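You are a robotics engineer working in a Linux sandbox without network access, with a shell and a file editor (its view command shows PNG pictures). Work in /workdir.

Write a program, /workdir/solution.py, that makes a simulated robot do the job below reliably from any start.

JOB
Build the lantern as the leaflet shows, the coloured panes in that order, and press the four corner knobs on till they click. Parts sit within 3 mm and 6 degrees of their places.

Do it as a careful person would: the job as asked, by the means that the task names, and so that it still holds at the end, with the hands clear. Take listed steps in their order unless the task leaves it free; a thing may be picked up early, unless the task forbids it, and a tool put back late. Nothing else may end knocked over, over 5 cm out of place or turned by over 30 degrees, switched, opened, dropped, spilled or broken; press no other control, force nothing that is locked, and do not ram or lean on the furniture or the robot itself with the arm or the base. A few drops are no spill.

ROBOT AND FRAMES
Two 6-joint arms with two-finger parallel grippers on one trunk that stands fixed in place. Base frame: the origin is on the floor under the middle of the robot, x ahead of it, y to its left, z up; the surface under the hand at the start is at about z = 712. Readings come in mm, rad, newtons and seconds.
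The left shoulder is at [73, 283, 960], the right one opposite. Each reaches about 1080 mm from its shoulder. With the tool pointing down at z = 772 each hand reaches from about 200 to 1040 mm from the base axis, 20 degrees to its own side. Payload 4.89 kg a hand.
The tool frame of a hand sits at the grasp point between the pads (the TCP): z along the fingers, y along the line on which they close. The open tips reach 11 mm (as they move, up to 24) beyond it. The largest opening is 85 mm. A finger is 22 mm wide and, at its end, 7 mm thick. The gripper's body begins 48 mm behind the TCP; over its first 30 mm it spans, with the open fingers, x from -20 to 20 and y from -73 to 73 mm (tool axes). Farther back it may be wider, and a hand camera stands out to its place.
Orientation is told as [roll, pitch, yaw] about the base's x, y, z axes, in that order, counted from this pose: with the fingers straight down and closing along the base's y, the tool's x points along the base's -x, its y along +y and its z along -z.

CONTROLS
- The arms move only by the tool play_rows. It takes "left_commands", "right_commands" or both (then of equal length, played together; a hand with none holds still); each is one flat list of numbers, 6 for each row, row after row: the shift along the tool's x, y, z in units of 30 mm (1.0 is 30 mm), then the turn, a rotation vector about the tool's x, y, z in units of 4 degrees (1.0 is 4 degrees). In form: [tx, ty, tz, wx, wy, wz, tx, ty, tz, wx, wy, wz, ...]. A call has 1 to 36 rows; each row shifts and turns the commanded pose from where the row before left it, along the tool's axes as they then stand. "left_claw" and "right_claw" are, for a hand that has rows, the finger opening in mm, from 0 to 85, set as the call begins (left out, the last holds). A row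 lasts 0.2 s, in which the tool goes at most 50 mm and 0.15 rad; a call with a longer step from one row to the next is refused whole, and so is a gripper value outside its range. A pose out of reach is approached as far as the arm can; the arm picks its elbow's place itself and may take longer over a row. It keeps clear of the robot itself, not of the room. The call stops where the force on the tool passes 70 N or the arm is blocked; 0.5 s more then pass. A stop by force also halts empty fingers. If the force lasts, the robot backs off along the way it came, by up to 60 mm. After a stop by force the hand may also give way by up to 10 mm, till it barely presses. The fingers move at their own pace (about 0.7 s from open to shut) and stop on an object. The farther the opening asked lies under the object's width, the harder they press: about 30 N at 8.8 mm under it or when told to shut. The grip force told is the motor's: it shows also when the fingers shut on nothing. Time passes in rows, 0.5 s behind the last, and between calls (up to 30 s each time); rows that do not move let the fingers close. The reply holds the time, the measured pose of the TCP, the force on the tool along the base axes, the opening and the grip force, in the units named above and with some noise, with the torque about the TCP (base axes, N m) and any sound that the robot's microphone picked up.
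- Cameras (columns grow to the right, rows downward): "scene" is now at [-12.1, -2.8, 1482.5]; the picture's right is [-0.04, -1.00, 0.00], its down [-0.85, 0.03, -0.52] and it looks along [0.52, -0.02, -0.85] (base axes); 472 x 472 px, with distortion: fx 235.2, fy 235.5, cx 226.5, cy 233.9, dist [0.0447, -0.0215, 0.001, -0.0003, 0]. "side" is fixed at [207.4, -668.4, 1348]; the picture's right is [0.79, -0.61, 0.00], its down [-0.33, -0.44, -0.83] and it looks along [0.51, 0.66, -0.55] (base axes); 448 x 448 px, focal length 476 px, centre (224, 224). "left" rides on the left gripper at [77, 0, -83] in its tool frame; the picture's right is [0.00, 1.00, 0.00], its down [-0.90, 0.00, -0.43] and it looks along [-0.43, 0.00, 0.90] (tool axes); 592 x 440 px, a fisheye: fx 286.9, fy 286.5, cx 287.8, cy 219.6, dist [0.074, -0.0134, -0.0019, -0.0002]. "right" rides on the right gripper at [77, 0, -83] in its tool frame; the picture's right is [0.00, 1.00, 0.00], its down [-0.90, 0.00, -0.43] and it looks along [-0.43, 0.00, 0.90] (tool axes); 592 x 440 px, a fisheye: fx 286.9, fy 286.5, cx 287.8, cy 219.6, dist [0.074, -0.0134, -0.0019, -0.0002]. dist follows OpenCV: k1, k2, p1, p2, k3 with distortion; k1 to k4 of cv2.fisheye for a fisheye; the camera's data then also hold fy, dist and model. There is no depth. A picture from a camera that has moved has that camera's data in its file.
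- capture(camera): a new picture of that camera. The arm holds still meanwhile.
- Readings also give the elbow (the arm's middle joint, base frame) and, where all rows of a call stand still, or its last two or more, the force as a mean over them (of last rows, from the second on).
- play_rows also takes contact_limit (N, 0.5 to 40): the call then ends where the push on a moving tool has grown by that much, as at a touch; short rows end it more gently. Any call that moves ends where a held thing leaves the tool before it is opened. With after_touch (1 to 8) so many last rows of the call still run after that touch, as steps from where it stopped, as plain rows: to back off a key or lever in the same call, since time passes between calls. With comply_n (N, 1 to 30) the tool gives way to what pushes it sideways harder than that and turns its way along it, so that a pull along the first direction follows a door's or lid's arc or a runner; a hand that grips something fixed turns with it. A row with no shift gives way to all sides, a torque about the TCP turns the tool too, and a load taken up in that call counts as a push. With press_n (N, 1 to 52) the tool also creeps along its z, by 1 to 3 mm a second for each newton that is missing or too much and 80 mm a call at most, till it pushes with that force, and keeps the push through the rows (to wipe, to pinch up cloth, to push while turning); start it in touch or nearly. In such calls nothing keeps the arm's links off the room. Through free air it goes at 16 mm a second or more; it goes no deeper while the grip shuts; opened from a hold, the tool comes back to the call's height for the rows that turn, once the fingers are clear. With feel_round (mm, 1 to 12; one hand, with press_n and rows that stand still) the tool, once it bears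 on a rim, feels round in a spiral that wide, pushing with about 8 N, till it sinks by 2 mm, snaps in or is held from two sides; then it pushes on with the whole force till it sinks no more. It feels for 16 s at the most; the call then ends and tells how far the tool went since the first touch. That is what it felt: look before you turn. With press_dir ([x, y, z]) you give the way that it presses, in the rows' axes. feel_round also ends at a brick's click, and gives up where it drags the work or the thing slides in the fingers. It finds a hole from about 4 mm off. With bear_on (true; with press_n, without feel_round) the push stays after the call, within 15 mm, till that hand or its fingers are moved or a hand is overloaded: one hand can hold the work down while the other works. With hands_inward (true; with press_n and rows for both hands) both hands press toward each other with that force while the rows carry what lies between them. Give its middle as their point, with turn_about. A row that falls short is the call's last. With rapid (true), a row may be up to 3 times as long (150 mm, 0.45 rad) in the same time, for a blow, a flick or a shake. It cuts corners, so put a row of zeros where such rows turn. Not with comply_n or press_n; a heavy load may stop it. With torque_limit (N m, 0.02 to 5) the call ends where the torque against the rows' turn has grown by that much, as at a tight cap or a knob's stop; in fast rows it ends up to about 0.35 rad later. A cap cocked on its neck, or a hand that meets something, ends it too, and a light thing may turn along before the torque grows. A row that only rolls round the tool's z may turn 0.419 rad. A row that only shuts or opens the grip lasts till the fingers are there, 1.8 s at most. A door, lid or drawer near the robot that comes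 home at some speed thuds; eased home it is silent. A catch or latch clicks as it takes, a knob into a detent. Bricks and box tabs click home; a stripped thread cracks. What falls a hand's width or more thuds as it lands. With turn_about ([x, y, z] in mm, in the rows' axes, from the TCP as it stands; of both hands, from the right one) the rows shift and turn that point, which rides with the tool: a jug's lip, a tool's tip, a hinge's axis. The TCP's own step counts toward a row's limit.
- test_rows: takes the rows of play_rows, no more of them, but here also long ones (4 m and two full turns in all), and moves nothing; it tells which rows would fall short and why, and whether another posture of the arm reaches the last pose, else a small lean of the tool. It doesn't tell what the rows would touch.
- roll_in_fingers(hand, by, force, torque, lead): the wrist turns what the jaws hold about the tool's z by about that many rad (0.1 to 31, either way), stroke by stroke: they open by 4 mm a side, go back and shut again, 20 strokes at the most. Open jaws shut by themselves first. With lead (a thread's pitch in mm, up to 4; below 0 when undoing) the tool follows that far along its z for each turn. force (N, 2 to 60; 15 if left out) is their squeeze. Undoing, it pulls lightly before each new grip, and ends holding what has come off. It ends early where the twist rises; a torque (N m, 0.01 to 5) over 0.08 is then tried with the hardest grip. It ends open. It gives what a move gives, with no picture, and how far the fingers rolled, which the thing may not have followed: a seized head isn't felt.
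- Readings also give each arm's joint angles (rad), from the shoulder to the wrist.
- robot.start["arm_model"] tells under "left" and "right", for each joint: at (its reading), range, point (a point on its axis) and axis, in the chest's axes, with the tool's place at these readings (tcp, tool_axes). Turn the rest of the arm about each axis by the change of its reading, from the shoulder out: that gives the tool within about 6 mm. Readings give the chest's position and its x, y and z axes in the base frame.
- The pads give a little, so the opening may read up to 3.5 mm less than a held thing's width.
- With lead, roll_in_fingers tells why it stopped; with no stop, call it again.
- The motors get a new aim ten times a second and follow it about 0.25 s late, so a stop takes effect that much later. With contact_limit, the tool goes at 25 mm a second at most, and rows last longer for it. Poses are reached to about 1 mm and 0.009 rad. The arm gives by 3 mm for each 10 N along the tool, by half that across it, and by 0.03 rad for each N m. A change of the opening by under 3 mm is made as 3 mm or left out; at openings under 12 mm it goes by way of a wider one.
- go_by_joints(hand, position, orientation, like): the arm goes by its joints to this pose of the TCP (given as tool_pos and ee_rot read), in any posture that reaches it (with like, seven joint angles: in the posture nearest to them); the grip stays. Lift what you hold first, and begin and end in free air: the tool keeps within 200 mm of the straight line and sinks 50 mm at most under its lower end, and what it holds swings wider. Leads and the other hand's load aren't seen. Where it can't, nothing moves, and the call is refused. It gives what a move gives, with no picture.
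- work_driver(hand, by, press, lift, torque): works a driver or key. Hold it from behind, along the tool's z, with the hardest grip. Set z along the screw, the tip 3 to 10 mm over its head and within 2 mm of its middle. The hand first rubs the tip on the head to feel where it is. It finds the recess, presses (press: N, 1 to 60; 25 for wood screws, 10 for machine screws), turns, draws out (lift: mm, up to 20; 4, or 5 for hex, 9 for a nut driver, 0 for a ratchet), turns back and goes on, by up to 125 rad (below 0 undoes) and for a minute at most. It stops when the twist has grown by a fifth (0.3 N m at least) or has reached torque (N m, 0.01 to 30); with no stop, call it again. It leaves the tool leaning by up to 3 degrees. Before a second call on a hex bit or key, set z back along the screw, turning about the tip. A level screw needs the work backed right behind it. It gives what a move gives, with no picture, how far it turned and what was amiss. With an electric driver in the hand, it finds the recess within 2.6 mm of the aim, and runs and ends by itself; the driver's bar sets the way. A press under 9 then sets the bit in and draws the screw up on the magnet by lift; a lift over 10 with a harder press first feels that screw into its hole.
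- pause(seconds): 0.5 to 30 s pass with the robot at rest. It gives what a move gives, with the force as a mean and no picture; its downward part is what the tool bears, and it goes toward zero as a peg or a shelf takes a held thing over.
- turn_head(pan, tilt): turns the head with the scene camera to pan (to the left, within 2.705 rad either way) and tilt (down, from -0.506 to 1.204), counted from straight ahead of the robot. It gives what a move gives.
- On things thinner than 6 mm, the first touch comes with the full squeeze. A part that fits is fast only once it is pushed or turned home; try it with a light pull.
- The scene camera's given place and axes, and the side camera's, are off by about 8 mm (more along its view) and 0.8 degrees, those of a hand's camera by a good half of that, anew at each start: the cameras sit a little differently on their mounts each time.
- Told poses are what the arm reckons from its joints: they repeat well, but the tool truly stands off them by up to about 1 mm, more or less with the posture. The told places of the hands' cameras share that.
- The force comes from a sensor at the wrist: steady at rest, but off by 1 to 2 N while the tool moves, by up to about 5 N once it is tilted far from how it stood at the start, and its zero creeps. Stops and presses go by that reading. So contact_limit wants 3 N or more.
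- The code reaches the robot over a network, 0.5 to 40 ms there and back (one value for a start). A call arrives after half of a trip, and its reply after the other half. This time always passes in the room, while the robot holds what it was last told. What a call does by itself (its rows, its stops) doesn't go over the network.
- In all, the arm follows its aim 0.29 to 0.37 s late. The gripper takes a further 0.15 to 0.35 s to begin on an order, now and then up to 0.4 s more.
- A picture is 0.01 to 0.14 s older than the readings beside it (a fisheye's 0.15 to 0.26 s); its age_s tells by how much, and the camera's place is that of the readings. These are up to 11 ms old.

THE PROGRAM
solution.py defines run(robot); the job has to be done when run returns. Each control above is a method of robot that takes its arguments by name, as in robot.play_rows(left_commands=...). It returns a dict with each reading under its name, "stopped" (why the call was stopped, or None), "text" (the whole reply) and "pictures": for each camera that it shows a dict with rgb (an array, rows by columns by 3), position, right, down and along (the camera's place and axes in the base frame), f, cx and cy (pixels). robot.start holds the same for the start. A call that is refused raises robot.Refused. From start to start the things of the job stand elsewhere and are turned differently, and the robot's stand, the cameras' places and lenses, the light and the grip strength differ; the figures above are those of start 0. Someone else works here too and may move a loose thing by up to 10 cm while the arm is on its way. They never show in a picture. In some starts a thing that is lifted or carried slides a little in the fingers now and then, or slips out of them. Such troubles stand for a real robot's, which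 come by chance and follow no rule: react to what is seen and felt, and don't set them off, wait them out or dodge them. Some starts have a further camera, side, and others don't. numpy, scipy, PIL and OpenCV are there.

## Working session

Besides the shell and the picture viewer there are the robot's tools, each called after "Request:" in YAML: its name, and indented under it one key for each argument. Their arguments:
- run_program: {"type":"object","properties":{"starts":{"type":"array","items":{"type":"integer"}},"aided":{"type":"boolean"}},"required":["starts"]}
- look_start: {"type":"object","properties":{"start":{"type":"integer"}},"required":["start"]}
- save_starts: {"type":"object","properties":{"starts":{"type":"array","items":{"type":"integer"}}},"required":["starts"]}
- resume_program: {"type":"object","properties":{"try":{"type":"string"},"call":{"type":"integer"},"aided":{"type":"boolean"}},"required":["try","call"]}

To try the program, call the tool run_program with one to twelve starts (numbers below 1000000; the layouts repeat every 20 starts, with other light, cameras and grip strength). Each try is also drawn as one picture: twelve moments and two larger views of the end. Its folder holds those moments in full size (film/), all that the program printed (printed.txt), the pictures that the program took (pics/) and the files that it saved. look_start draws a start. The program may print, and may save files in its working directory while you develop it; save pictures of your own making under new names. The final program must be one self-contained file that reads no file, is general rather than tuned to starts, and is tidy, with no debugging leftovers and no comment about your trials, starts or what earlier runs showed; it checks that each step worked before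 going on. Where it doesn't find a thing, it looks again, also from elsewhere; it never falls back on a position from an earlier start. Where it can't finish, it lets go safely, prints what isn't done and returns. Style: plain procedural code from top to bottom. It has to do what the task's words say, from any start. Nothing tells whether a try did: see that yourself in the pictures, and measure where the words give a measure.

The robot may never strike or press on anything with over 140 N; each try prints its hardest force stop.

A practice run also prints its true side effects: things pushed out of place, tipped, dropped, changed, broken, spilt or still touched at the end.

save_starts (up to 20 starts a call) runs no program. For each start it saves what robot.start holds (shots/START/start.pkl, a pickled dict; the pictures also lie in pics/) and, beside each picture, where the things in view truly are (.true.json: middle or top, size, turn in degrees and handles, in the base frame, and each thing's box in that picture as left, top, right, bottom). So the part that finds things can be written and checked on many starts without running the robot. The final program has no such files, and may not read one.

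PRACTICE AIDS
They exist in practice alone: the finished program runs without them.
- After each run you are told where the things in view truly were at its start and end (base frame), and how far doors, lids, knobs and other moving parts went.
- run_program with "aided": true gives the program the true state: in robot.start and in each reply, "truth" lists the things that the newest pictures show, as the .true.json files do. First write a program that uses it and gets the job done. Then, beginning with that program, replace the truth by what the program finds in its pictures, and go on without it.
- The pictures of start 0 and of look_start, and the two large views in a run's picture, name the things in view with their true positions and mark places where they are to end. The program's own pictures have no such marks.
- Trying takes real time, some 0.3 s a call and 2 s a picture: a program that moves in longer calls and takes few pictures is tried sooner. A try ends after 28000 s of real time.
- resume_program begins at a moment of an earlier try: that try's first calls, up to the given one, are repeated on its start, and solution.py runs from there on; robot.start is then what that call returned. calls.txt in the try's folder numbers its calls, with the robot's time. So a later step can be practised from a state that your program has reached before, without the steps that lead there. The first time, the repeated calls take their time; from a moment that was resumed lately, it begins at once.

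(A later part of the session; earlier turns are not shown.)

```bash
cd /workdir && md5sum solution.py && ls src dev | head -100 && wc -l src/*.py && grep -n "check_posts\|find_strayed\|lift_out" src/*.py
```

```text
dba13f7b2807b9f5276f7a56ec741a83  solution.py
dev:
build.sh
col1.py
col2.py
corr0_left.npy
corr0_right.npy
devlib.py
droptest.py
ed.py
exp1.py
exp2.py
exp20.py
exp3.py
exp4.py
exp5.py
exp6.py
exp7.py
exp8.py
explib.py
f.sh
final.py
final_v1.py
final_v2.py
hook.py
inject.py
mc.py
mont.py
mounts.pkl
mounts2.pkl
o1.py
o10.py
o11.py
o12.py
o13.py
o14.py
o15.py
o16.py
o17.py
o18.py
o19.py
o2.py
o20.py
o21.py
o22.py
o23.py
o3.py
o4.py
o5.py
o6.py
o7.py
o8.py
o9.py
off.py
probes.py
replay.py
resume.sh
resume2.sh
resume3.sh
sum.py
t1.py
t2.py
t3.py
t4.py
t5.py
vis.py

src:
10_head.py
20_shapes.py
30_camera.py
40_motion.py
50_find.py
55_plan.py
60_survey.py
70_handle.py
80_steps.py
   109 src/10_head.py
   232 src/20_shapes.py
   234 src/30_camera.py
    92 src/40_motion.py
   401 src/50_find.py
   219 src/55_plan.py
   169 src/60_survey.py
   605 src/70_handle.py
   114 src/80_steps.py
  2175 total
src/70_handle.py:117:def lift_out(part):
src/70_handle.py:154:                lift_out(part)
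src/70_handle.py:495:def find_strayed(views, post):
src/70_handle.py:510:def check_posts():
src/70_handle.py:524:    if views and [post for post in doubted if find_strayed(views, post)]:
src/80_steps.py:70:                check_posts()
```

```bash
cd /workdir && cat src/80_steps.py
```

```text
# ---------------------------------------------------------------- the leaflet's steps

PANE_SIDES = {"blue pane": 0, "green pane": -90, "yellow pane": 180, "red pane": 90}
FRAME_TOP = POST_HEIGHT + FRAME_HEIGHT


def vacant(seats, name):
    taken = [part.pose for part in built_parts() if part.name == name]
    return [seat for seat in seats if all(apart(the("base").pose @ seat, place) > 20 for place in taken)]


def read_grooves(posts):
    """A close look at some posts from three sides, to see which way their grooves face."""
    posts = [post for post in posts if not post.studied]
    if not posts:
        return
    middle = np.mean([post.pose[:3, 3] for post in posts], axis=0) + (0, 0, 50)
    hand = nearest_hand(middle)
    views = [view for yaw in (60, 0, -60) if (view := look_at(hand, middle, yaw, 880, 12, yaw, 24))]
    for i, view in enumerate(views): keep(f'groove{i}', view)
    for post in 2 * posts if views else ():
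        post.studied = measure_loose(views, post, 5) and turn_to_grooves(views, post)


def next_post(posts):
    """Pairs posts and corners so that all can be reached with the grooves facing inwards; far corners go first."""
    read_grooves(posts)
    for post in posts:
        read_grooves([post])
    seats = vacant([pose((x, y, 0), 90 * quarter) for quarter, (x, y) in enumerate(CORNERS)], "post")
    plans = [[plan(post, [the("base").pose @ seat]) for seat in seats] for post in posts]
    costs = np.array([[option.cost if option else 1e3 for option in row] for row in plans])
    pairs = zip(*linear_sum_assignment(costs))
    _, _, post, seat = min((costs[i, j] == 1e3, 0.1 * posts[i].pose[0, 3] - seats[j][0, 3], i, j) for i, j in pairs)
    return posts[post], [seats[seat]]


def next_knob(knobs):
    """The knob farthest from the robot, while there are still most corners to choose from."""
    corners = vacant([pose((x, y, FRAME_TOP)) for x, y in CORNERS], "knob")
    seats = [seat for corner in corners for seat in turns_of(corner, ALL_ROUND)]
    return max(knobs, key=lambda knob: knob.pose[0, 3]), seats


def only(seat, turns):
    return lambda parts: (parts[0], turns_of(seat, turns))


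STEPS = {
    "post": next_post,
    "light": only(pose((0, 0, -4)), ALL_ROUND),
    **{name: only(pose(yaw=side) @ pose((0, CORNER, 0)), HALVES) for name, side in PANE_SIDES.items()},
    "frame": only(pose((0, 0, POST_HEIGHT)), QUARTERS),
    "knob": next_knob,
    "roof": only(pose((0, 0, FRAME_TOP)), QUARTERS),
}


def left_over():
    return Counter(KIT) - Counter(part.name for part in built_parts())


def build():
    """Always does the first step that is not done, and keeps an eye on the posts until the frame ties them."""
    for _ in range(2 * sum(KIT.values())):
        if name := next((name for name in STEPS if name in left_over()), None):
            install(name, STEPS[name])
            mark(name.split()[0])
            if "frame" in left_over() and "post" not in left_over():
                check_posts()


def look_over():
    """A last look at the lantern from both sides. A part that fails to show where it should counts as not built in."""
    middle, parts = carry(the("base").pose, (0, 0, 80)), built_parts()
    scores = [[] for _ in parts]
    for hand, yaw in zip(HANDS, (-50, 50)):
        if view := look_at(hand, middle, yaw, 930, 15, yaw, 24):
            measure_fixture(view, the("base"))
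            for part, seen in zip(parts, scores):
                if len(outline(view, part, world.parts)[0]) > 60:
                    seen.append(match([view], part, world.parts))
    note('final', [(part.name[:4], np.round(seen, 2).tolist()) for part, seen in zip(parts, scores)])
    for part, seen in zip(parts, scores):
        part.built = max(seen, default=1.0) > 0.2


def clear_hands():
    """Sets down what is still held and takes both hands out to the sides."""
    world.bumps = 0
    for part in filter(None, map(held_by, HANDS)):
        put_aside(part, part.grasp)
    for hand in HANDS if parts_named("base") else ():
        park(hand)


def run(robot):
    begin(robot)
    try:
        survey()
        mark('survey')
        build()
        look_over()
    except (Unfinished, robot.Refused) as reason:
        print("Stopped:", reason)
        note('UNFINISHED', reason)
    try:
        clear_hands()
    except (Unfinished, robot.Refused) as reason:
        print("The hands are not clear:", reason)
    if left_over():
        print("Not built in:", ", ".join(f"{count} x {name}" for name, count in left_over().items()))
    else:
        print("The lantern is built.")
```

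```bash
cd /workdir && cat src/70_handle.py
```

```text
# ---------------------------------------------------------------- measuring

def measure_loose(views, part, reach, any_way_up=False):
    """Measures a part that is not yet built in; tells whether it is really there.

    It is taken to have stayed about where it was, unless the pictures clearly show otherwise.
    A pane may tip over within its rack's play, which from above looks much like a shift.
    """
    starts = similar_poses(part) + (fallen_poses(part.kind, centre_of(part)[:3, 3]) if any_way_up else [])
    racked = part.kind == "pane" and part.holder is not None
    if racked:
        best_pose(views, part, [part.pose], [pose(roll=lean) for lean in spread_of(6, 0.25)], world.parts)
    stayed = refine(views, part) + 0.08, part.pose
    moved = home_in(views, part, starts, reach) - 0.12 * racked, part.pose
    score, part.pose = max(stayed, moved, key=lambda result: result[0])
    note(' loose', part.name, [stayed[0], moved[0]], P(part.pose), tilt_of(part.pose))
    return score > 0.38 or match(views, part, world.parts) > 0.6


def measure_held(view, part, grasp):
    """Measures how a part sits in the fingers now; tells whether it is still there.

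    It is taken to have slid towards the tips at most, unless the picture clearly shows more.
    """
    before, pivot = part.pose, grasp.centre
    give = np.array({"light": (0.7, 0.5, 0.7, 2, 2, 0.1), "knob": (0.3, 0.3, 0.6, 0.7, 0.7, 0.1),
                     "roof": (0.7, 0.5, 0.7, 1.5, 1.5, 3)}.get(part.kind, (0.5, 0.3, 0.6, 0.4, 0.4, 0.4)))
    twists = spread_of(12 if part.kind == "roof" else 0, 2)
    starts = turns_of(before, twists) + turns_of(grasp.first, twists)
    slid = (0,), (0,), 1, 0
    swung = spread_of(4, 1), spread_of(15, 1.5), 3, 0.25 if part.kind == "knob" else 0.08
    results = []
    for across, swings, slack, handicap in (slid, swung):
        slides = shifts(across, (0,), np.arange(-3, 22, slack / 2))
        moves = np.array([slide @ pose(pitch=swing) for slide in slides for swing in swings])
        best_pose([view], part, starts, pivot @ moves @ inverse(pivot))
        distance = np.linalg.norm(step_between(before @ pivot, part.pose @ pivot)[:3])
        unmoved = distance < 1.8 and part.kind != "roof" and slack == 1
        fit([view], [loose([part], slack * give, before if unmoved else None, pivot)], spans=(4, 3, 2, 2, 2))
        results.append((match([view], part) - handicap, part.pose))
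    score, part.pose = max(results, key=lambda result: result[0])
    score *= min(1.0, tint_share([view], part) / 0.4)
    if score < 0.2:
        part.pose = before
    note(' held', part.name, round(score, 2), [r[0] for r in results], D(inverse(grasp.tool) @ pivot, part.pose @ pivot))
    return width_of(grasp.hand) > grasp.grip.shut + (0.7 if score < 0.4 else 0.3)


def measure_fixture(view, fixture):
    """Measures an empty holder, or the base and all that is built on it in one."""
    before = fixture.pose
    if fixture.built:
        parts, level = built_parts(), at_height(upright(before), BOARD_Z + BASE_HEIGHT - 0.5)
    else:
        parts, level = [fixture], None
        best_pose([view], fixture, [before], shifts(spread_of(4, 1), spread_of(4, 1)), world.parts)
    fit([view], [loose(parts, (1.0, 1.0, 0.7, 0.15, 0.15, 0.4), level)], world.parts, spans=(4, 3, 2, 2))
    note(' lantern', D(before, parts[0].pose), P(parts[0].pose), [round(match([view], part, world.parts), 2) for part in parts])


# ---------------------------------------------------------------- taking a part

def nudge(hand, x=0.0, y=0.0, z=0.0, step=5.0, **options):
    return move(hand, shifted(world.aim[hand], x, y, z), step, **options)


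def line_up(hand, goal, **options):
    """Moves to a pose and takes out what is left sideways, in the whole millimetres that the arm can do."""
    if not move(hand, goal, 5, **options):
        return False
    miss = np.round(goal[:2, 3] - tool_of(hand)[:2, 3])
    return not miss.any() or nudge(hand, *miss)


def hover_over(part, goals):
    """Brings a hand above a part, measures the part from there and returns a grasp that suits it, or None."""
    for _ in range(3):
        grasp, planned_for = plan(part, goals), part.pose
        if grasp is None:
            return None
        note('take', part.name, grasp.hand, round(grasp.cost, 1), P(resting(part) @ grasp.tool @ TOOL_DOWN), '->', P(goals[grasp.goal] @ grasp.tool @ TOOL_DOWN))
        call_up(grasp.hand)
        if not travel(grasp.hand, raised(resting(part) @ grasp.tool, 65), grasp.grip.opening):
            return None
        grasp.views, fallen = [look(grasp.hand)], has_fallen(part)
        keep(part.name + '_h', grasp.views[0])
        there = measure_loose(grasp.views, part, 8, part.kind == "knob" and not part.studied)
        if not there or has_fallen(part) != fallen:
            return None
        change = step_between(planned_for, part.pose)
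        if np.linalg.norm(change[:3]) < 8 and np.linalg.norm(change[3:]) < np.radians(8):
            return grasp
    return None


def straddle(hand, tool):
    """Gets the wide open fingers round a pane that is hardly narrower than they are apart.

    One finger goes down beside it first and pushes it along, while the other comes down over the far edge.
    """
    finger = pose(carry(tool, (0, 42.6, fingertip(85))), yaw_of(tool))

    def stance(aside, lean, up):
        return finger @ pose((0, aside, up), roll=-lean) @ inverse(finger) @ tool

    move(hand, stance(3, 6, 6), 3)
    move(hand, stance(3, 6, -4), 0.8, contact_limit=4)
    floor = carry(tool_of(hand), (0, 42.6, fingertip(85)))[2] - finger[2, 3]
    note('  straddle', floor, force_on(hand))
    for aside, lean in ((-2, 6), (-3, 3), (-4, 1), (-5, 0)):
        move(hand, stance(aside, lean, floor + 0.7), 1, contact_limit=20)
        note('  straddle', D(tool, tool_of(hand)), force_on(hand))
    nudge(hand, z=-2, step=0.5, contact_limit=10)
    note('  straddle', D(tool, tool_of(hand)), force_on(hand))


def lift_out(part):
    """Lifts a part that was just gripped. A post that leans in a hole is righted first, or it would lift the base."""
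    hand, tenon = part.hand, part.pose @ pose((0, 0, 3 - TENON))
    if part.kind == "post" and 4 < tilt_of(tool_of(hand) @ tenon) < 30:
        move(hand, upright(tool_of(hand) @ tenon) @ inverse(tenon), 1, contact_limit=12)
        note('  righted', P(tool_of(hand) @ part.pose), force_on(hand))
    nudge(hand, z=26, step=4)


def take(part, goals):
    """Picks a part up in a way that suits one of the goals; returns the grasp, or None if it was not taken."""
    grasp = hover_over(part, goals)
    if grasp is None:
        return None
    hand, grip = grasp.hand, grasp.grip
    barely_fits = grip.width == grip.opening
    move(hand, raised(resting(part) @ grasp.tool, 62))
    if move(hand, raised(resting(part) @ grasp.tool, 14 if barely_fits else 12), 5, rest=1, contact_limit=8):
        views = grasp.views + [look(hand)]
        keep(part.name + '_g', views[1])
        if (evidence(views[1:], part) > 0.15 and measure_loose(views, part, 3)) or has_fallen(part):
            tool = resting(part) @ grasp.tool
            if barely_fits:
                straddle(hand, tool)
            else:
                line_up(hand, raised(tool, 6))
                if not move(hand, raised(world.aim[hand], tool[2, 3] - world.aim[hand][2, 3]), 2, contact_limit=6):
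                    nudge(hand, z=1)
            x, _, z = carry(inverse(tool_of(hand)), tool[:3, 3])
            width = set_claw(hand, grip.shut, 4)
            note(' gripped', width, world.reply[hand + "_finger_force"], force_on(hand), x, z)
            if abs(width - grip.width + 0.5) < 2.5:
                grasp.origin, grasp.holder = resting(part), part.holder
                if part.holder and part.kind != "frame":
                    part.holder.pose = at_height(grasp.origin, part.holder.pose[2, 3])
                grasp.first = pose((x, 0, z)) @ inverse(grasp.tool)
                part.hand, part.holder, part.pose, part.grasp = hand, None, grasp.first, grasp
                lift_out(part)
                return grasp
            set_claw(hand, grip.opening)
    move(hand, raised(world.aim[hand], 65), 20)
    return None


# ---------------------------------------------------------------- placing a part

# How far above its seat a part begins to enter, and how far off it may be there.
SEATS = {"post": (TENON, 0.5), "light": (4, 1.2), "pane": (POST_HEIGHT, 0.6), "frame": (16, 1.8), "knob": (7, 0.7),
         "roof": (PLUG, 1.0), "rack": (18, 0.7)}


def offset_from(goal, part):
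    """How far a held part is from a goal, along the axes of the base frame."""
    return (tool_of(part.hand) @ part.pose)[:3, 3] - goal[:3, 3]


def bring_over(part, grasp, fixture, seat, entry):
    """Carries a part to just above its seat, measuring both on the way; tells whether it is still held."""
    hand = grasp.hand
    travel(hand, shifted(fixture.pose @ seat @ grasp.tool, z=entry + 34))
    for height in (entry + 14, entry + 4):
        view = look(hand)
        there = measure_held(view, part, grasp)
        keep(part.name + '_a', view)
        if not there:
            return False
        measure_fixture(view, fixture)
        move(hand, shifted(fixture.pose @ seat @ inverse(part.pose), z=height), 5, rest=1, contact_limit=6)
    return True


def feel_in(part, goal, entry, play, tries):
    """Lowers a held part until it has entered its seat, trying the likeliest places round the measured one."""
    hand = part.hand
    errors = np.array(block(spread_of(3.5, 0.14), spread_of(3.5, 0.14), (0,)))
    along, across = (errors @ tool_of(hand)[:3, :2]).T
    errors, steps = errors[:, :2], np.array(block(range(-5, 6), range(-5, 6), (0,)))[:, :2]
    belief = np.exp(-(along / 0.7) ** 2 - (across / 0.5) ** 2)
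    belief += 0.04 * np.exp(-(along / 2.0) ** 2 - (across / 1.2) ** 2)

    def fits(place):
        return np.exp(-(np.abs(errors - place).max(axis=1) / (play + 0.15)) ** 3)

    move(hand, shifted(goal @ inverse(part.pose), z=entry + 2.5), 5, contact_limit=6)
    for _ in range(tries):
        here = offset_from(goal, part)
        step = max(steps, key=lambda step: belief @ fits(here[:2] + step))
        if step.any():
            nudge(hand, *step)
        nudge(hand, z=entry - 5 - here[2], step=0.8, contact_limit=5)
        if entry - 3.5 < offset_from(goal, part)[2] < entry - 0.8:
            note('  half', offset_from(goal, part) - (0, 0, entry))
            nudge(hand, z=entry - 5 - offset_from(goal, part)[2], step=0.8, contact_limit=9)
        reached = offset_from(goal, part)
        note('  probe', step, reached - (0, 0, entry), force_on(hand), D(goal, tool_of(hand) @ part.pose)[3:])
        if reached[2] < entry - 3.2:
            return True
        belief *= 1 - 0.95 * fits(reached[:2])
        nudge(hand, z=3)
    return False


def slide_home(part, goal):
    """Lowers a part that has entered its seat until it bears; tells whether it is down.

    Where it binds on the last stretch, the hand gives way sideways. Higher up that would lever the posts apart.
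    """
    hand = part.hand
    for limit in (8, 10, 14, 18):
        if offset_from(goal, part)[2] > 6:
            nudge(hand, z=4 - offset_from(goal, part)[2], step=3, contact_limit=limit)
        nudge(hand, z=-offset_from(goal, part)[2] - 3.5, step=1, contact_limit=limit - 4)
        note(' seated', offset_from(goal, part), force_on(hand))
        if offset_from(goal, part)[2] < {"pane": 7, "knob": 4.2}.get(part.kind, 2.2):
            return True
        if offset_from(goal, part)[2] > 20:
            break
        push = force_on(hand)[:2]
        nudge(hand, *np.sign(push) * (np.abs(push) > 2.5), z=1)
    return False


def let_go(part, grasp, lost=False):
    """Opens the hand and draws it back. A part that was lost is expected on the ground below."""
    part.pose, part.hand = tool_of(grasp.hand) @ part.pose, None
    if lost:
        part.pose = shifted(part.pose, z=-gap_under(part.kind, part.pose))
    set_claw(grasp.hand, grasp.grip.opening)
    nudge(grasp.hand, z=50, step=15, rest=1)


def insert(part, grasp, fixture, seat):
    """Brings a held part into its seat on the base or in a holder and lets go; tells whether it got there.

    The hand keeps a part that will not go in.
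    """
    entry, play = SEATS[part.kind if fixture.built else fixture.kind]
    for tries in (5, 16):
        if not bring_over(part, grasp, fixture, seat, entry):
            note('LOST', part.name, width_of(grasp.hand))
            let_go(part, grasp, lost=True)
            return False
        goal = fixture.pose @ seat
        if feel_in(part, goal, entry, play, tries) and (slide_home(part, goal) or not fixture.built):
            let_go(part, grasp)
            return True
        nudge(grasp.hand, z=entry + 10 - offset_from(goal, part)[2], step=4)
    return False


def set_down(part, grasp, goal):
    """Lowers a held part onto a place until it touches, and lets go; of a post by degrees, or it would topple."""
    hand = grasp.hand
    travel(hand, shifted(goal @ grasp.tool, z=20))
    held = measure_held(look(hand), part, grasp)
    if held:
        move(hand, shifted(goal @ inverse(part.pose), z=12), 5, contact_limit=4)
        nudge(hand, z=-26, step=1.2, contact_limit=4)
        for slack in (-5, -2, 1.2) if part.kind == "post" else ():
            set_claw(hand, grasp.grip.width + slack)
    note('  down', offset_from(goal, part), force_on(grasp.hand), tilt_of(tool_of(hand) @ part.pose))
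    let_go(part, grasp, lost=not held)


# ---------------------------------------------------------------- parts that have fallen or stand badly

def clear_places(part, attitude):
    """Poses just above the board where a part has room in an attitude, turned any way; roomy and handy ones first."""
    heights = height_maps(part)[1]
    rings = [np.array(circle(radius, 1, count=40)) for radius in range(1, 100, 7)]
    spots = carry(world.board, block(range(-115, 60, 25), range(-325, 326, 25), (0,)))
    rooms = np.array([7 * sum(itertools.takewhile(bool, (headroom(heights, spot + ring) > 0 for ring in rings)))
                      for spot in spots])
    chosen = []
    for index in np.argsort(0.12 * np.hypot(spots[:, 0] - 540, spots[:, 1]) - rooms, kind="stable"):
        if rooms[index] > 20 and all(np.linalg.norm(spots[index] - other) > 60 for other in chosen):
            chosen.append(spots[index])
    places = [rested(part.kind, spot, pose(yaw=heading) @ attitude)
              for spot in chosen[:6] for heading in range(0, 360, 30)]
    outlines = [carry(place, part_points(part.kind)) for place in places]
    return [shifted(place, z=7) for place, points in zip(places, outlines)
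            if headroom(heights, points) > -1 and inside_board(points).min() > 5]


def tipped_to(part, angle):
    """A part's attitude after it is tipped the shortest way to an angle from upright."""
    heading = np.degrees(np.arctan2(part.pose[1, 2], part.pose[0, 2]))
    return pose(pitch=angle - tilt_of(part.pose)) @ pose(yaw=-heading) @ part.pose


def move_to(part, places):
    """Takes a part and sets it down at one of some places."""
    if grasp := take(part, places):
        set_down(part, grasp, places[grasp.goal])


def relay(part, places, goals):
    """Carries a part to one of some places from which it can go on to one of its goals; tells whether there is one."""
    ways = pickups(part)
    for place in places if ways else ():
        if plan(part, [place], ways):
            known, part.pose = part.pose, shifted(place, z=-7)
            onward = plan(part, goals)
            part.pose = known
            if onward:
                note('relay', part.name, P(place))
                move_to(part, [place])
                return True
    return False


def small_parts():
    return [part for part in world.parts if part.kind in ("knob", "light", "roof") and not part.built]


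def clear_away(part):
    """Moves a part to a clear place just as it lies; tells whether it can be taken there."""
    places = clear_places(part, part.pose)
    if not plan(part, places):
        return False
    note('room', part.name)
    move_to(part, places)
    look_again(part)
    return True


def make_room(part):
    """Moves a small loose part that lies close beside a part out of the way; tells whether there is one."""
    others = sorted(small_parts(), key=lambda other: apart(other.pose, centre_of(part)))
    return any(other is not part and apart(other.pose, centre_of(part)) < 80 and clear_away(other) for other in others)


def ways_out(points, heights):
    """Level shifts along which nothing is in the way of a part's points, those to the least crowded places first."""
    crowding = cv2.GaussianBlur(np.minimum(heights - TABLE_Z, 110), (0, 0), 15)

    def snags(way):
        return np.sum(under(heights, points + way) > points[:, 2] + 2)

    ways = [way for length in (15, 30, 55) for way in np.array(circle(length, 0, count=16))
            if max(snags(share * way) for share in (0.25, 0.5, 0.75, 1)) <= snags(0) + 0.01 * len(points)]
    return sorted(ways, key=lambda way: under(crowding, points + way).mean() + world.random.normal(0, 2))


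def pushing_poses(points, way, heights):
    """Poses of a hand whose shut fingertips stand on the ground just behind a part's points, to push them some way."""
    ahead, pads = pose(points.mean(axis=0), np.degrees(np.arctan2(way[1], way[0]))), np.vstack(gripper_solids(0)[:2])
    along, aside, _ = carry(inverse(ahead), points).T
    for lane in np.ptp(aside) * np.array([0, 0.15, -0.15]):
        in_lane = np.abs(aside - lane) < 12
        rear = along[in_lane].min()
        highest = 0.75 * points[in_lane & (along < rear + 12), 2].max() + 0.25 * points[:, 2].min()
        for turn, lean in itertools.product(QUARTERS, (0, 15, -15, 30, -30)):
            tips = pose(carry(ahead, (rear - 16, lane, 0)), yaw_of(ahead) + turn, lean)
            tool = tips @ TOOL_DOWN @ pose((0, 0, -fingertip(0)))
            tool = shifted(tool, z=1 - headroom(heights, carry(tool, pads)))
            if carry(tool, pads)[:, 2].min() < highest:
                yield tool


def shove(part):
    """Pushes a part that no grasp reaches towards more room, with the shut fingertips; tells whether it can."""
    maps, all_maps, fist = height_maps(part), height_maps(), hand_points(0)
    points = carry(part.pose, part_points(part.kind))
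    for way in ways_out(points, maps[0]):
        stroke = way + 7 * unit(way)
        options = []
        for tool, hand in itertools.product(pushing_poses(points, way, maps[0]), HANDS):
            cost = effort(hand, tool, fist, all_maps, 50)
            cost += sum(effort(hand, shifted(tool, *share * stroke), fist, maps, 50) for share in (0.3, 0.6, 1))
            if cost < np.inf:
                options.append((cost, hand, tool))
        if options:
            _, hand, tool = min(options, key=lambda option: option[0])
            note('shove', part.name, hand, way, P(tool @ TOOL_DOWN))
            call_up(hand)
            if travel(hand, shifted(tool, z=20), 0):
                nudge(hand, z=-24, step=1.5, contact_limit=4)
                move(hand, shifted(tool_of(hand), z=0.4))
                nudge(hand, *stroke, step=3, contact_limit=10)
                note('  shoved', D(tool, tool_of(hand)), force_on(hand))
                nudge(hand, *-5 * unit(way))
                nudge(hand, z=40, step=10)
                part.pose = shifted(part.pose, *way)
            return True
    return False


def will_be_hemmed_in(part):
    """Whether a hand could hardly get at a part any more beside the finished lantern."""
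    known, lantern = world.parts, new_part("frame", shifted(the("base").pose, z=POST_HEIGHT + KNOB[-1][1]))
    world.parts = [other for other in known if other.kind not in ("post", "pane", "frame")] + [lantern]
    hemmed_in = apart(part.pose, lantern.pose) < 170 and len(pickups(part)) < 6
    world.parts = known
    return hemmed_in


def put_back(part, grasp):
    """Stands a held pane in a free rack, and sets any other part, or a pane that no rack takes, on the board."""
    racks = [grasp.holder] if grasp.holder else free_holders("pane")
    if part.kind == "pane" and racks:
        insert(part, grasp, racks[0], np.eye(4))
    if part.hand:
        put_aside(part, grasp)


def put_aside(part, grasp):
    """Sets a held part down on the board just as it is held."""
    maps, points = height_maps(), hand_points(grasp.grip.opening)
    places = clear_places(part, tool_of(grasp.hand) @ part.pose) + [grasp.origin]
    set_down(part, grasp, min(places, key=lambda place: effort(grasp.hand, place @ grasp.tool, points, maps, 50)))


def right_up(part):
    """Stands a fallen part up, or else lays it where and how that can be done next; tells whether there is a way."""
    if part.kind == "pane":
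        seats = turns_of(np.eye(4), HALVES) + turns_of(pose((0, 0, PANE_HEIGHT), roll=180), HALVES)
        choices = list(itertools.product(free_holders("pane"), seats))
        goals = [rack.pose @ seat for rack, seat in choices]
        if plan(part, goals):
            grasp = take(part, goals)
            if grasp and not insert(part, grasp, *choices[grasp.goal]) and part.hand:
                put_aside(part, grasp)
            return True
    else:
        for angle in {"post": (0,), "roof": (0, 18, 35)}.get(part.kind, (0, 18)):
            goals = clear_places(part, tipped_to(part, angle))
            if plan(part, goals):
                move_to(part, goals)
                return True
    if relay(part, clear_places(part, tipped_to(part, TIPPED[part.kind][0][0])), goals):
        return True
    if relay(part, clear_places(part, part.pose), clear_places(part, tipped_to(part, 86))):
        return True
    note('NOWAY', part.name, P(part.pose))
    return make_room(part) or shove(part)


# ---------------------------------------------------------------- building a part in

def sits_right(hand, part, seat):
    """Whether a part that was let go is seen on its seat, from the hand's place or from two more.

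    If it is not, finds out where it is.
    """
    base, let_go_at, views = the("base"), part.pose, []
    middle = carry(base.pose @ seat, np.mean(LOOKS[part.kind].core, axis=0))
    for swing in (None, 60, -60):
        view = look(hand) if swing is None else look_at(hand, middle, bearing(hand, middle) + swing, 930, ahead=24)
        if view:
            views.append(view)
            if swing is not None:
                measure_fixture(view, base)
            part.pose, part.built = base.pose @ seat, True
            fit([view], [loose([part], (1, 1, 1, 1, 1, 2))], world.parts)
            score, miss = evidence([view], part), step_between(base.pose @ seat, part.pose)
            note(' check', part.name, round(score, 2), D(base.pose @ seat, part.pose))
            keep(part.name + '_c', view)
            part.pose, part.built = base.pose @ seat, score > 0.4 and np.linalg.norm(miss[:3]) < 2.5
            if part.built:
                return True
    part.pose = let_go_at
    if not measure_loose(views, part, 9):
        look_again(part)
    return False


def stands_true(view, post):
    """Whether a picture shows a built post upright in its hole."""
    seat = post.pose
    fit([view], [loose([post], (1, 1, 1, 1, 1, 2))], world.parts)
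    ends = (0, 0, 0), (0, 0, POST_HEIGHT)
    score, miss = evidence([view], post), np.linalg.norm(carry(post.pose, ends) - carry(seat, ends), axis=1).max()
    note('  stands', P(seat)[:2], score, miss)
    post.pose = seat
    return score > 0.5 and miss < 3.5


def find_strayed(views, post):
    """Looks for a post that is not seen upright in its hole, first leaning in it; tells whether it has moved."""
    seat = post.pose
    starts = [seat] + [seat @ pose((0, 0, lean / 2), heading, lean) @ pose(yaw=-heading)
                       for lean in (5, 10, 15, 20) for heading in range(0, 360, 20)]
    score = home_in(views, post, starts, 3)
    note('STRAYED', score, P(seat), P(post.pose))
    post.built = score > 0.3 and tilt_of(post.pose) < 3 and np.linalg.norm(step_between(seat, post.pose)[:3]) < 3
    if post.built:
        post.pose = seat
    elif score < 0.45:
        look_again(post)
    return not post.built


def check_posts():
    """Makes sure, from up to three sides, that the posts still stand.

    One that does not is a loose part again, and the panes go back to the racks so that it can be put in.
    """
    base, views = the("base"), []
    doubted = [part for part in built_parts() if part.kind == "post"]
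    hand, middle = min(HANDS, key=lambda hand: apart(world.aim[hand], base.pose)), carry(base.pose, (0, 0, 60))
    for swing in (0, 60, -60):
        if doubted and (view := look_at(hand, middle, bearing(hand, middle) + swing, 930, ahead=24)):
            views.append(view)
            keep('posts', view)
            measure_fixture(view, base)
            doubted = [post for post in doubted if not stands_true(view, post)]
    if views and [post for post in doubted if find_strayed(views, post)]:
        for pane in [part for part in built_parts() if part.kind == "pane"]:
            pane.built = False
            right_up(pane)
            look_again(pane)


def has_clicked():
    return world.sounds.rfind("snap") > world.sounds.rfind("pop")


def press_knob(knob):
    """Presses a knob down with the shut fingertips, harder and harder; tells whether it clicked."""
    top = carry(knob.pose, (0, 0, KNOB[-1][1]))
    stances = [(hand, pose(top, bearing(hand, top), -lean) @ TOOL_DOWN @ pose((0, 0, -fingertip(0))))
               for lean in (0, 8, 16) for hand in sorted(HANDS, key=lambda hand: apart(world.aim[hand], knob.pose))]
    hand, tool = min(stances, key=lambda stance: max(MAX_STRETCH, stretch(stance[0], shifted(stance[1], z=25))))
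    call_up(hand)
    for _ in range(2):
        if travel(hand, shifted(tool, z=25), 0):
            line_up(hand, shifted(tool, z=7), rest=2, contact_limit=8)
            nudge(hand, z=-12, step=1, contact_limit=4)
            for force in (12, 20, 28, 36, 44, 52):
                nudge(hand, rest=5, press_n=force, press_dir=(-tool[2, :3]).tolist())
                note('  press', force, tool_of(hand)[:3, 3] - tool[:3, 3], force_on(hand))
                if has_clicked():
                    break
            nudge(hand, z=25, step=8)
        if has_clicked():
            return True
    return False


def feels_wrong(part, grasp):
    """Whether a knob that was taken to stand is too narrow or too wide in the fingers for that."""
    return part.kind == "knob" and world.setbacks < 6 and abs(width_of(grasp.hand) - grasp.grip.width + 0.4) > 0.8


def build_in(part, seats):
    """Takes an upright part to one of some seats; tells whether it sits there, or else finds out where it is."""
    goals, world.sounds = [the("base").pose @ seat for seat in seats], ""
    if not plan(part, goals):
        relayed = part.kind != "pane" and relay(part, clear_places(part, tipped_to(part, 0)), goals)
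        if relayed or not make_room(part):
            if world.setbacks and not (relayed or part.holder or part.kind == "post"):
                shove(part)
            look_again(part)
        return False
    grasp = take(part, goals)
    if grasp and not feels_wrong(part, grasp) and insert(part, grasp, the("base"), seats[grasp.goal]):
        part.built = sits_right(grasp.hand, part, seats[grasp.goal]) and (part.kind != "knob" or press_knob(part))
        return part.built
    if part.hand:
        put_back(part, grasp)
    look_again(part)
    return False


def spare_parts(name):
    return [part for part in parts_named(name) if not part.built]


def install(name, choose):
    """Builds in one part of a name; `choose` names a part and its seats, as poses in the frame of the base."""
    for part in filter(will_be_hemmed_in, small_parts() if spare_parts("frame") else ()):
        clear_away(part)
    for attempt in range(20):
        world.setbacks = max(0, attempt - 3)
        if not spare_parts(name):
            search(name)
        if not spare_parts(name):
            raise Unfinished(f"no {name} is to be seen")
        standing = [part for part in spare_parts(name) if not has_fallen(part)]
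        fallen = next((part for part in filter(has_fallen, spare_parts(name)) if right_up(part) or not standing), None)
        if fallen:
            look_again(fallen)
        elif build_in(*choose(standing)):
            return
        note('AGAIN', name)
    raise Unfinished(f"a {name} would not go into its place")
```

```bash
cd /workdir && cat src/10_head.py src/40_motion.py src/60_survey.py
```

```text
"""Builds the lantern kit in the leaflet's order: posts, tea light, panes, top frame, knobs, roof.

Parts are found by colour in the hand cameras' pictures and measured by fitting their edges.
Each one is taken, measured again in the fingers together with its seat, eased in by touch and
checked. Lengths are in mm, angles in degrees, and poses are 4 x 4 matrices in the base frame.
"""
import itertools
from collections import Counter, namedtuple
from functools import lru_cache
from types import SimpleNamespace

import cv2
import numpy as np
from scipy.optimize import least_squares, linear_sum_assignment
from scipy.spatial import ConvexHull, cKDTree
from scipy.spatial.transform import Rotation

HANDS = ("left", "right")
TABLE_Z = 712.0
BOARD_Z = TABLE_Z + 6.0
UP_HIGH = BOARD_Z + 85          # a loose part whose middle is higher than this lies on top of the lantern
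TOOL_DOWN = np.diag([-1.0, 1.0, -1.0, 1.0])
ROW_UNITS = np.array([30.0] * 3 + [np.radians(4)] * 3)
WRIST_TO_TOOL, WRIST_OFFSET, WRIST_LINK = 242.0, 134.0, 100.0
WRIST_ROLL = 155.0              # usable turn of the last joint, either way
MAX_STRETCH = 795.0             # shoulder to wrist with the elbow still well bent
MOUNT_SPREAD = np.r_[4.0, 4.0, 7.0, np.radians([1.0, 1.0, 1.0])]

world = SimpleNamespace()


class Unfinished(Exception):
    """A step that cannot be completed."""


# ---------------------------------------------------------------- poses

def pose(position=(0, 0, 0), yaw=0.0, pitch=0.0, roll=0.0):
    matrix = np.eye(4)
    matrix[:3, :3] = Rotation.from_euler("xyz", [roll, pitch, yaw], degrees=True).as_matrix()
    matrix[:3, 3] = position
    return matrix


def small_move(step):
    """The pose for a shift and a rotation vector in radians."""
    matrix = np.eye(4)
    matrix[:3, :3] = Rotation.from_rotvec(step[3:]).as_matrix()
    matrix[:3, 3] = step[:3]
    return matrix


def step_between(a, b):
    """Shift and rotation vector from pose a to pose b, in the axes of a."""
    change = inverse(a) @ b
    return np.r_[change[:3, 3], Rotation.from_matrix(change[:3, :3]).as_rotvec()]


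def inverse(matrix):
    return np.linalg.inv(matrix)


def carry(matrix, points):
    return np.asarray(points, float) @ matrix[:3, :3].T + matrix[:3, 3]


def carry_each(matrices, points):
    return points @ matrices[:, :3, :3].transpose(0, 2, 1) + matrices[:, None, :3, 3]


def shifted(matrix, x=0.0, y=0.0, z=0.0):
    result = matrix.copy()
    result[:3, 3] += (x, y, z)
    return result


def at_height(matrix, z):
    return shifted(matrix, z=z - matrix[2, 3])


def unit(vectors):
    return vectors / (np.linalg.norm(vectors, axis=-1, keepdims=True) + 1e-12)


def wrap(angle, period=360.0):
    return (angle + period / 2) % period - period / 2


def yaw_of(matrix):
    return np.degrees(np.arctan2(-matrix[0, 1], matrix[1, 1]))


def tilt_of(matrix):
    return np.degrees(np.arccos(np.clip(matrix[2, 2], -1, 1)))


def apart(a, b):
    """Level distance between two poses."""
    return float(np.hypot(*(a[:2, 3] - b[:2, 3])))


def upright(matrix):
    return pose(matrix[:3, 3], yaw_of(matrix))


def turns_of(matrix, turns):
    return [matrix @ pose(yaw=turn) for turn in turns]


# ---------------------------------------------------------------- moving the arms

def tool_of(hand):
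    """The measured pose of a hand."""
    roll, pitch, yaw = np.degrees(world.reply[hand + "_ee_rot"])
    return pose(world.reply[hand + "_tool_pos"], yaw, pitch, roll) @ TOOL_DOWN


def width_of(hand):
    return world.reply[hand + "_width"]


def force_on(hand):
    return np.array(world.reply.get(hand + "_mean force", world.reply[hand + "_ft_force"]), float)


def bearing(hand, point):
    """The direction from a hand's shoulder to a point."""
    x, y = np.asarray(point)[:2] - world.shoulder[hand][:2]
    return np.degrees(np.arctan2(y, x))


def wrist_joints(hand, tool):
    """Where the three joints of the wrist lie for a pose, from the hand to the forearm; None if they cannot turn so."""
    wrist = tool[:3, 3] - WRIST_TO_TOOL * tool[:3, 2]
    x, y, _ = wrist - world.shoulder[hand]
    side = 1 if hand == "left" else -1
    heading = np.arctan2(y, x) + side * np.arcsin(min(1, WRIST_OFFSET / np.hypot(x, y)))
    across = np.array([-np.sin(heading), np.cos(heading), 0])
    link = unit(np.cross(tool[:3, 2], across))
    if -tool[:3, 0] @ link < np.cos(np.radians(WRIST_ROLL)) or abs(across @ tool[:3, 2]) > 0.8:
        return None
    return np.cumsum([wrist, -WRIST_LINK * link, side * WRIST_OFFSET * across], axis=0)


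def stretch(hand, tool):
    """The distance that upper arm and forearm must span for a pose."""
    joints = wrist_joints(hand, tool)
    return np.inf if joints is None else float(np.linalg.norm(joints[-1] - world.shoulder[hand]))


def path(start, goal, step):
    """Poses along a straight line. The hand turns by way of straight ahead, never round the back."""
    swing = yaw_of(goal) - yaw_of(start)
    lean = step_between(start, pose(yaw=-swing) @ goal)[3:]
    way = goal[:3, 3] - start[:3, 3]
    turn = abs(np.radians(swing)) + np.linalg.norm(lean)
    count = max(1, int(np.ceil(max(np.linalg.norm(way) / step, turn / 0.13))))
    poses = []
    for share in np.linspace(0, 1, count + 1):
        poses.append(pose(yaw=share * swing) @ start @ small_move(np.r_[0, 0, 0, share * lean]))
        poses[-1][:3, 3] = start[:3, 3] + share * way
    return poses


def move(hand, goal, step=40.0, claw=None, rest=0, **options):
    """Moves a hand in a straight line; tells whether it got there without being stopped."""
    poses = path(world.aim[hand], goal, step)
    rows = [step_between(a, b) / ROW_UNITS for a, b in zip(poses, poses[1:])] + [np.zeros(6)] * rest
    if claw is not None:
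        options[hand + "_claw"] = float(claw)
    for chunk in np.array_split(np.array(rows), -(-len(rows) // 36)):
        world.reply = world.robot.play_rows(**{hand + "_commands": chunk.ravel().tolist()}, **options)
        world.sounds += world.reply.get("heard", "") + " "
        if world.reply["stopped"]:
            break
    tool = tool_of(hand)
    miss = step_between(goal, tool)
    turned_short = np.linalg.norm(miss[3:]) > np.radians(1.5)
    arrived = not world.reply["stopped"] and np.linalg.norm(miss[:3]) < 4 and not turned_short
    world.aim[hand] = (tool if turned_short else goal).copy()
    astray = np.abs(tool[:3, 3] - goal[:3, 3]) > 1.0
    world.aim[hand][:3, 3] = np.where(astray, tool[:3, 3], goal[:3, 3])
    return arrived


def go(hand, goal, step=40.0, **options):
    """Moves through free air, and makes up for what a fast move falls short."""
    arrived = move(hand, goal, step, **options) or (not world.reply["stopped"] and move(hand, goal, 10, rest=2))
    if not arrived: note('MISS', hand, D(goal, tool_of(hand)), world.reply['stopped'])
    if world.reply["stopped"] and "left the tool" not in world.reply["stopped"]:
        world.bumps += 1
        if world.bumps > 2:
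            raise Unfinished("an arm keeps meeting something unseen")
    return arrived


def set_claw(hand, opening, rest=3):
    move(hand, world.aim[hand], claw=opening, rest=rest)
    return width_of(hand)


# ---------------------------------------------------------------- getting to know the table

OVERVIEWS = ((20, 1000, 0), (-30, 975, 55), (110, 975, 0), (40, 975, -45))


def begin(robot):
    world.robot, world.reply, world.parts, world.sounds = robot, robot.start, [], ""
    world.bumps, world.setbacks, world.random = 0, 0, np.random.default_rng(0)
    world.aim, world.shoulder, world.told_mount, world.mount, world.board_colour = {}, {}, {}, {}, {}
    for hand in HANDS:
        world.aim[hand] = tool_of(hand)
        world.shoulder[hand] = np.add(robot.start["chest position"], robot.start["arm_model"][hand]["point"][0])
        world.told_mount[hand] = inverse(tool_of(hand)) @ camera_pose(robot.start["pictures"][hand])
        world.mount[hand] = world.told_mount[hand]


def find_board(views):
    """Finds the board that the kit is laid out on; tells whether the pictures show it."""
    found = patches(views, "board", (0,), (pose((650, 0, 0)), np.array([400, 750])))
    if not found or found[0][1][0] < 250 or found[0][1][1] < 80:
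        return False
    world.board = pose(found[0][0][:3, 3], wrap(yaw_of(found[0][0]) + 90, 180))
    return True


def find_base(views):
    """Looks for the base in each picture alone, as the cameras do not yet agree. Unlike the frame, it has no window."""
    adopt([(score * tint_share([view], part), part)
           for view in views for score, part in candidates([view], "base", work_area())], 0.5)


def measure_board(views):
    board = new_part("board", world.board)
    best_pose(views, board, [board.pose], shifts(spread_of(12, 2), spread_of(12, 2)))
    fit(views, [loose([board], (5, 5, 0.1, 0.01, 0.01, 1))], spans=(4, 3, 2, 2))
    note('board', P(world.board), P(board.pose), match(views, board))
    world.board = board.pose


def work_area():
    """The board and a wide margin round it."""
    return world.board @ pose((-10, 0, 0)), BOARD + (150, 160)


def overview(back=20.0, height=1000.0, swing=0.0):
    """Pictures of the whole board from high up, two by each hand."""
    views = []
    for hand, aside in (("left", 150), ("right", -260), ("left", 350), ("right", -50)):
        place = pose(world.board[:3, 3] + (-back, aside, 0), swing if hand == "left" else -swing) @ TOOL_DOWN
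        if go(hand, at_height(place, height), claw=85, rest=1):
            views.append(look(hand))
    return views


def calibrate(hand, far_views):
    """Finds how the camera really sits on the hand, from pictures of the base at different attitudes."""
    base = the("base")
    ahead = bearing(hand, base.pose[:3, 3])
    stances = ((0, 0, ahead), (ahead + 70, 12, ahead), (ahead, 22, ahead + 60), (ahead, 22, ahead - 60),
               (ahead - 70, 12, ahead))
    views = [look_at(hand, base.pose[:3, 3], yaw, 875, lean, towards, 22) for yaw, lean, towards in stances]
    views, seen = [view for view in views if view], []
    for view in views:
        guess = new_part("base", base.pose)
        best_pose([view], guess, [base.pose], shifts(spread_of(20, 2), spread_of(20, 2), spread_of(16, 4)))
        fit([view], [loose([guess], (10, 10, 10, 2, 2, 3))])
        if match([view], guess) > 0.5:
            seen.append((view, inverse(eye(view)) @ guess.pose))
    if len(seen) < 3:
        raise Unfinished(f"the {hand} camera could not be calibrated on the base")

    def disagreement(steps):
        place, mount = base.pose @ small_move(steps[:6]), world.told_mount[hand] @ small_move(steps[6:])
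        gaps = [step_between(place, view.tool @ mount @ relative) * (1, 1, 1, 60, 60, 60) for view, relative in seen]
        return np.concatenate([*gaps, 0.3 * steps[6:] / MOUNT_SPREAD])

    steps = least_squares(disagreement, np.zeros(12), loss="soft_l1").x
    base.pose, world.mount[hand] = base.pose @ small_move(steps[:6]), world.told_mount[hand] @ small_move(steps[6:])
    views = [view for view, _ in seen] + [view for view in far_views if view.hand == hand]
    level = at_height(upright(base.pose), BOARD_Z + BASE_HEIGHT)
    groups = [loose([base], (5, 5, 1, 0.2, 0.2, 2), level), loose([new_part("pads", np.eye(4), hand)], [1e-3] * 6)]
    fit(views, groups, spans=(5, 5, 4, 3, 2, 2), mount_too=True)
    note('calibrated', hand, len(seen), D(world.told_mount[hand], world.mount[hand]), P(base.pose))
    return views[:1]


def survey():
    """Finds the board, calibrates both cameras on the base and finds the parts."""
    views = [make_view(hand, world.robot.start["pictures"][hand]) for hand in HANDS]
    for x in (None, 550, 700):
        for hand, y in (("left", 200), ("right", -300)) if x else ():
            move(hand, pose((x, y, 1050)) @ TOOL_DOWN, rest=1)
            views.append(look(hand))
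        if find_board(views):
            break
    else:
        raise Unfinished("the board is not in sight")
    for stance in OVERVIEWS:
        views += overview(*stance)
        find_board(views)
        find_base(views)
        if parts_named("base"):
            break
    else:
        raise Unfinished("the lantern's base is not in sight")
    base = the("base")
    base.built = True
    world.parts.append(new_part("leaflet", upright(base.pose)))
    for hand in HANDS[::-1]:
        views += calibrate(hand, views)
        base.holder.pose = the("leaflet").pose = upright(base.pose)
    find_board(views)
    measure_board(views)
    for name in KIT:
        add_missing(name, views)
    for name in KIT:
        search(name)


def add_missing(name, views):
    if is_missing(name):
        adopt(candidates(views, name, (world.board, BOARD - 8) if name == "post" else work_area()), 0.27)


def nearest_hand(point):
    return min(HANDS, key=lambda hand: np.linalg.norm(point - world.shoulder[hand]))


def inspect(name, place, doubted=None, again=True):
    """Looks closely, from three sides, at a place where a part may lie in any attitude.

    A known part that is in doubt counts as an obstacle until the pictures are taken, and is forgotten then.
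    """
    floor = lantern_top() if place[2, 3] > UP_HIGH else BOARD_Z
    spot = at_height(place, np.clip(place[2, 3], floor + 10, floor + 30))[:3, 3]
    hand, height = nearest_hand(spot), floor + (152 if name.split()[-1] in HOLDERS else 127)
    yaws = bearing(hand, spot) + world.random.uniform(-20, 20) + np.array([70, 0, -70])
    views = [view for yaw in yaws if (view := look_at(hand, spot, yaw, height, 8, yaw, 24))]
    world.parts = [part for part in world.parts if part is not doubted]
    known = len(parts_named(name))
    for i, view in enumerate(views): keep(f'{name}_i{i}', view)
    if len(views) > 1:
        find_close(views, name, (pose(spot, yaw_of(world.board)), np.array([130, 130])))
    for part in parts_named(name)[known:]:
        if again and has_fallen(part) and apart(centre_of(part), place) > 55:
            inspect(name, centre_of(part), part, False)


def search(name):
    """Looks over the table, from ever different places, until all parts of a name are known."""
    for stance in OVERVIEWS:
        if is_missing(name):
            for hand in HANDS:
                call_up(hand)
            views = overview(*stance)
            for i, view in enumerate(views): keep(f'{name}_o{i}', view)
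            for other in KIT:
                add_missing(other, views)
            for place, _ in stray_patches(views, name, work_area())[:5]:
                if is_missing(name):
                    inspect(name, place)


def look_again(part):
    """Looks for a part that may no longer be where it was known to be, first round that place."""
    inspect(part.name, centre_of(part), part)
    search(part.name)
```

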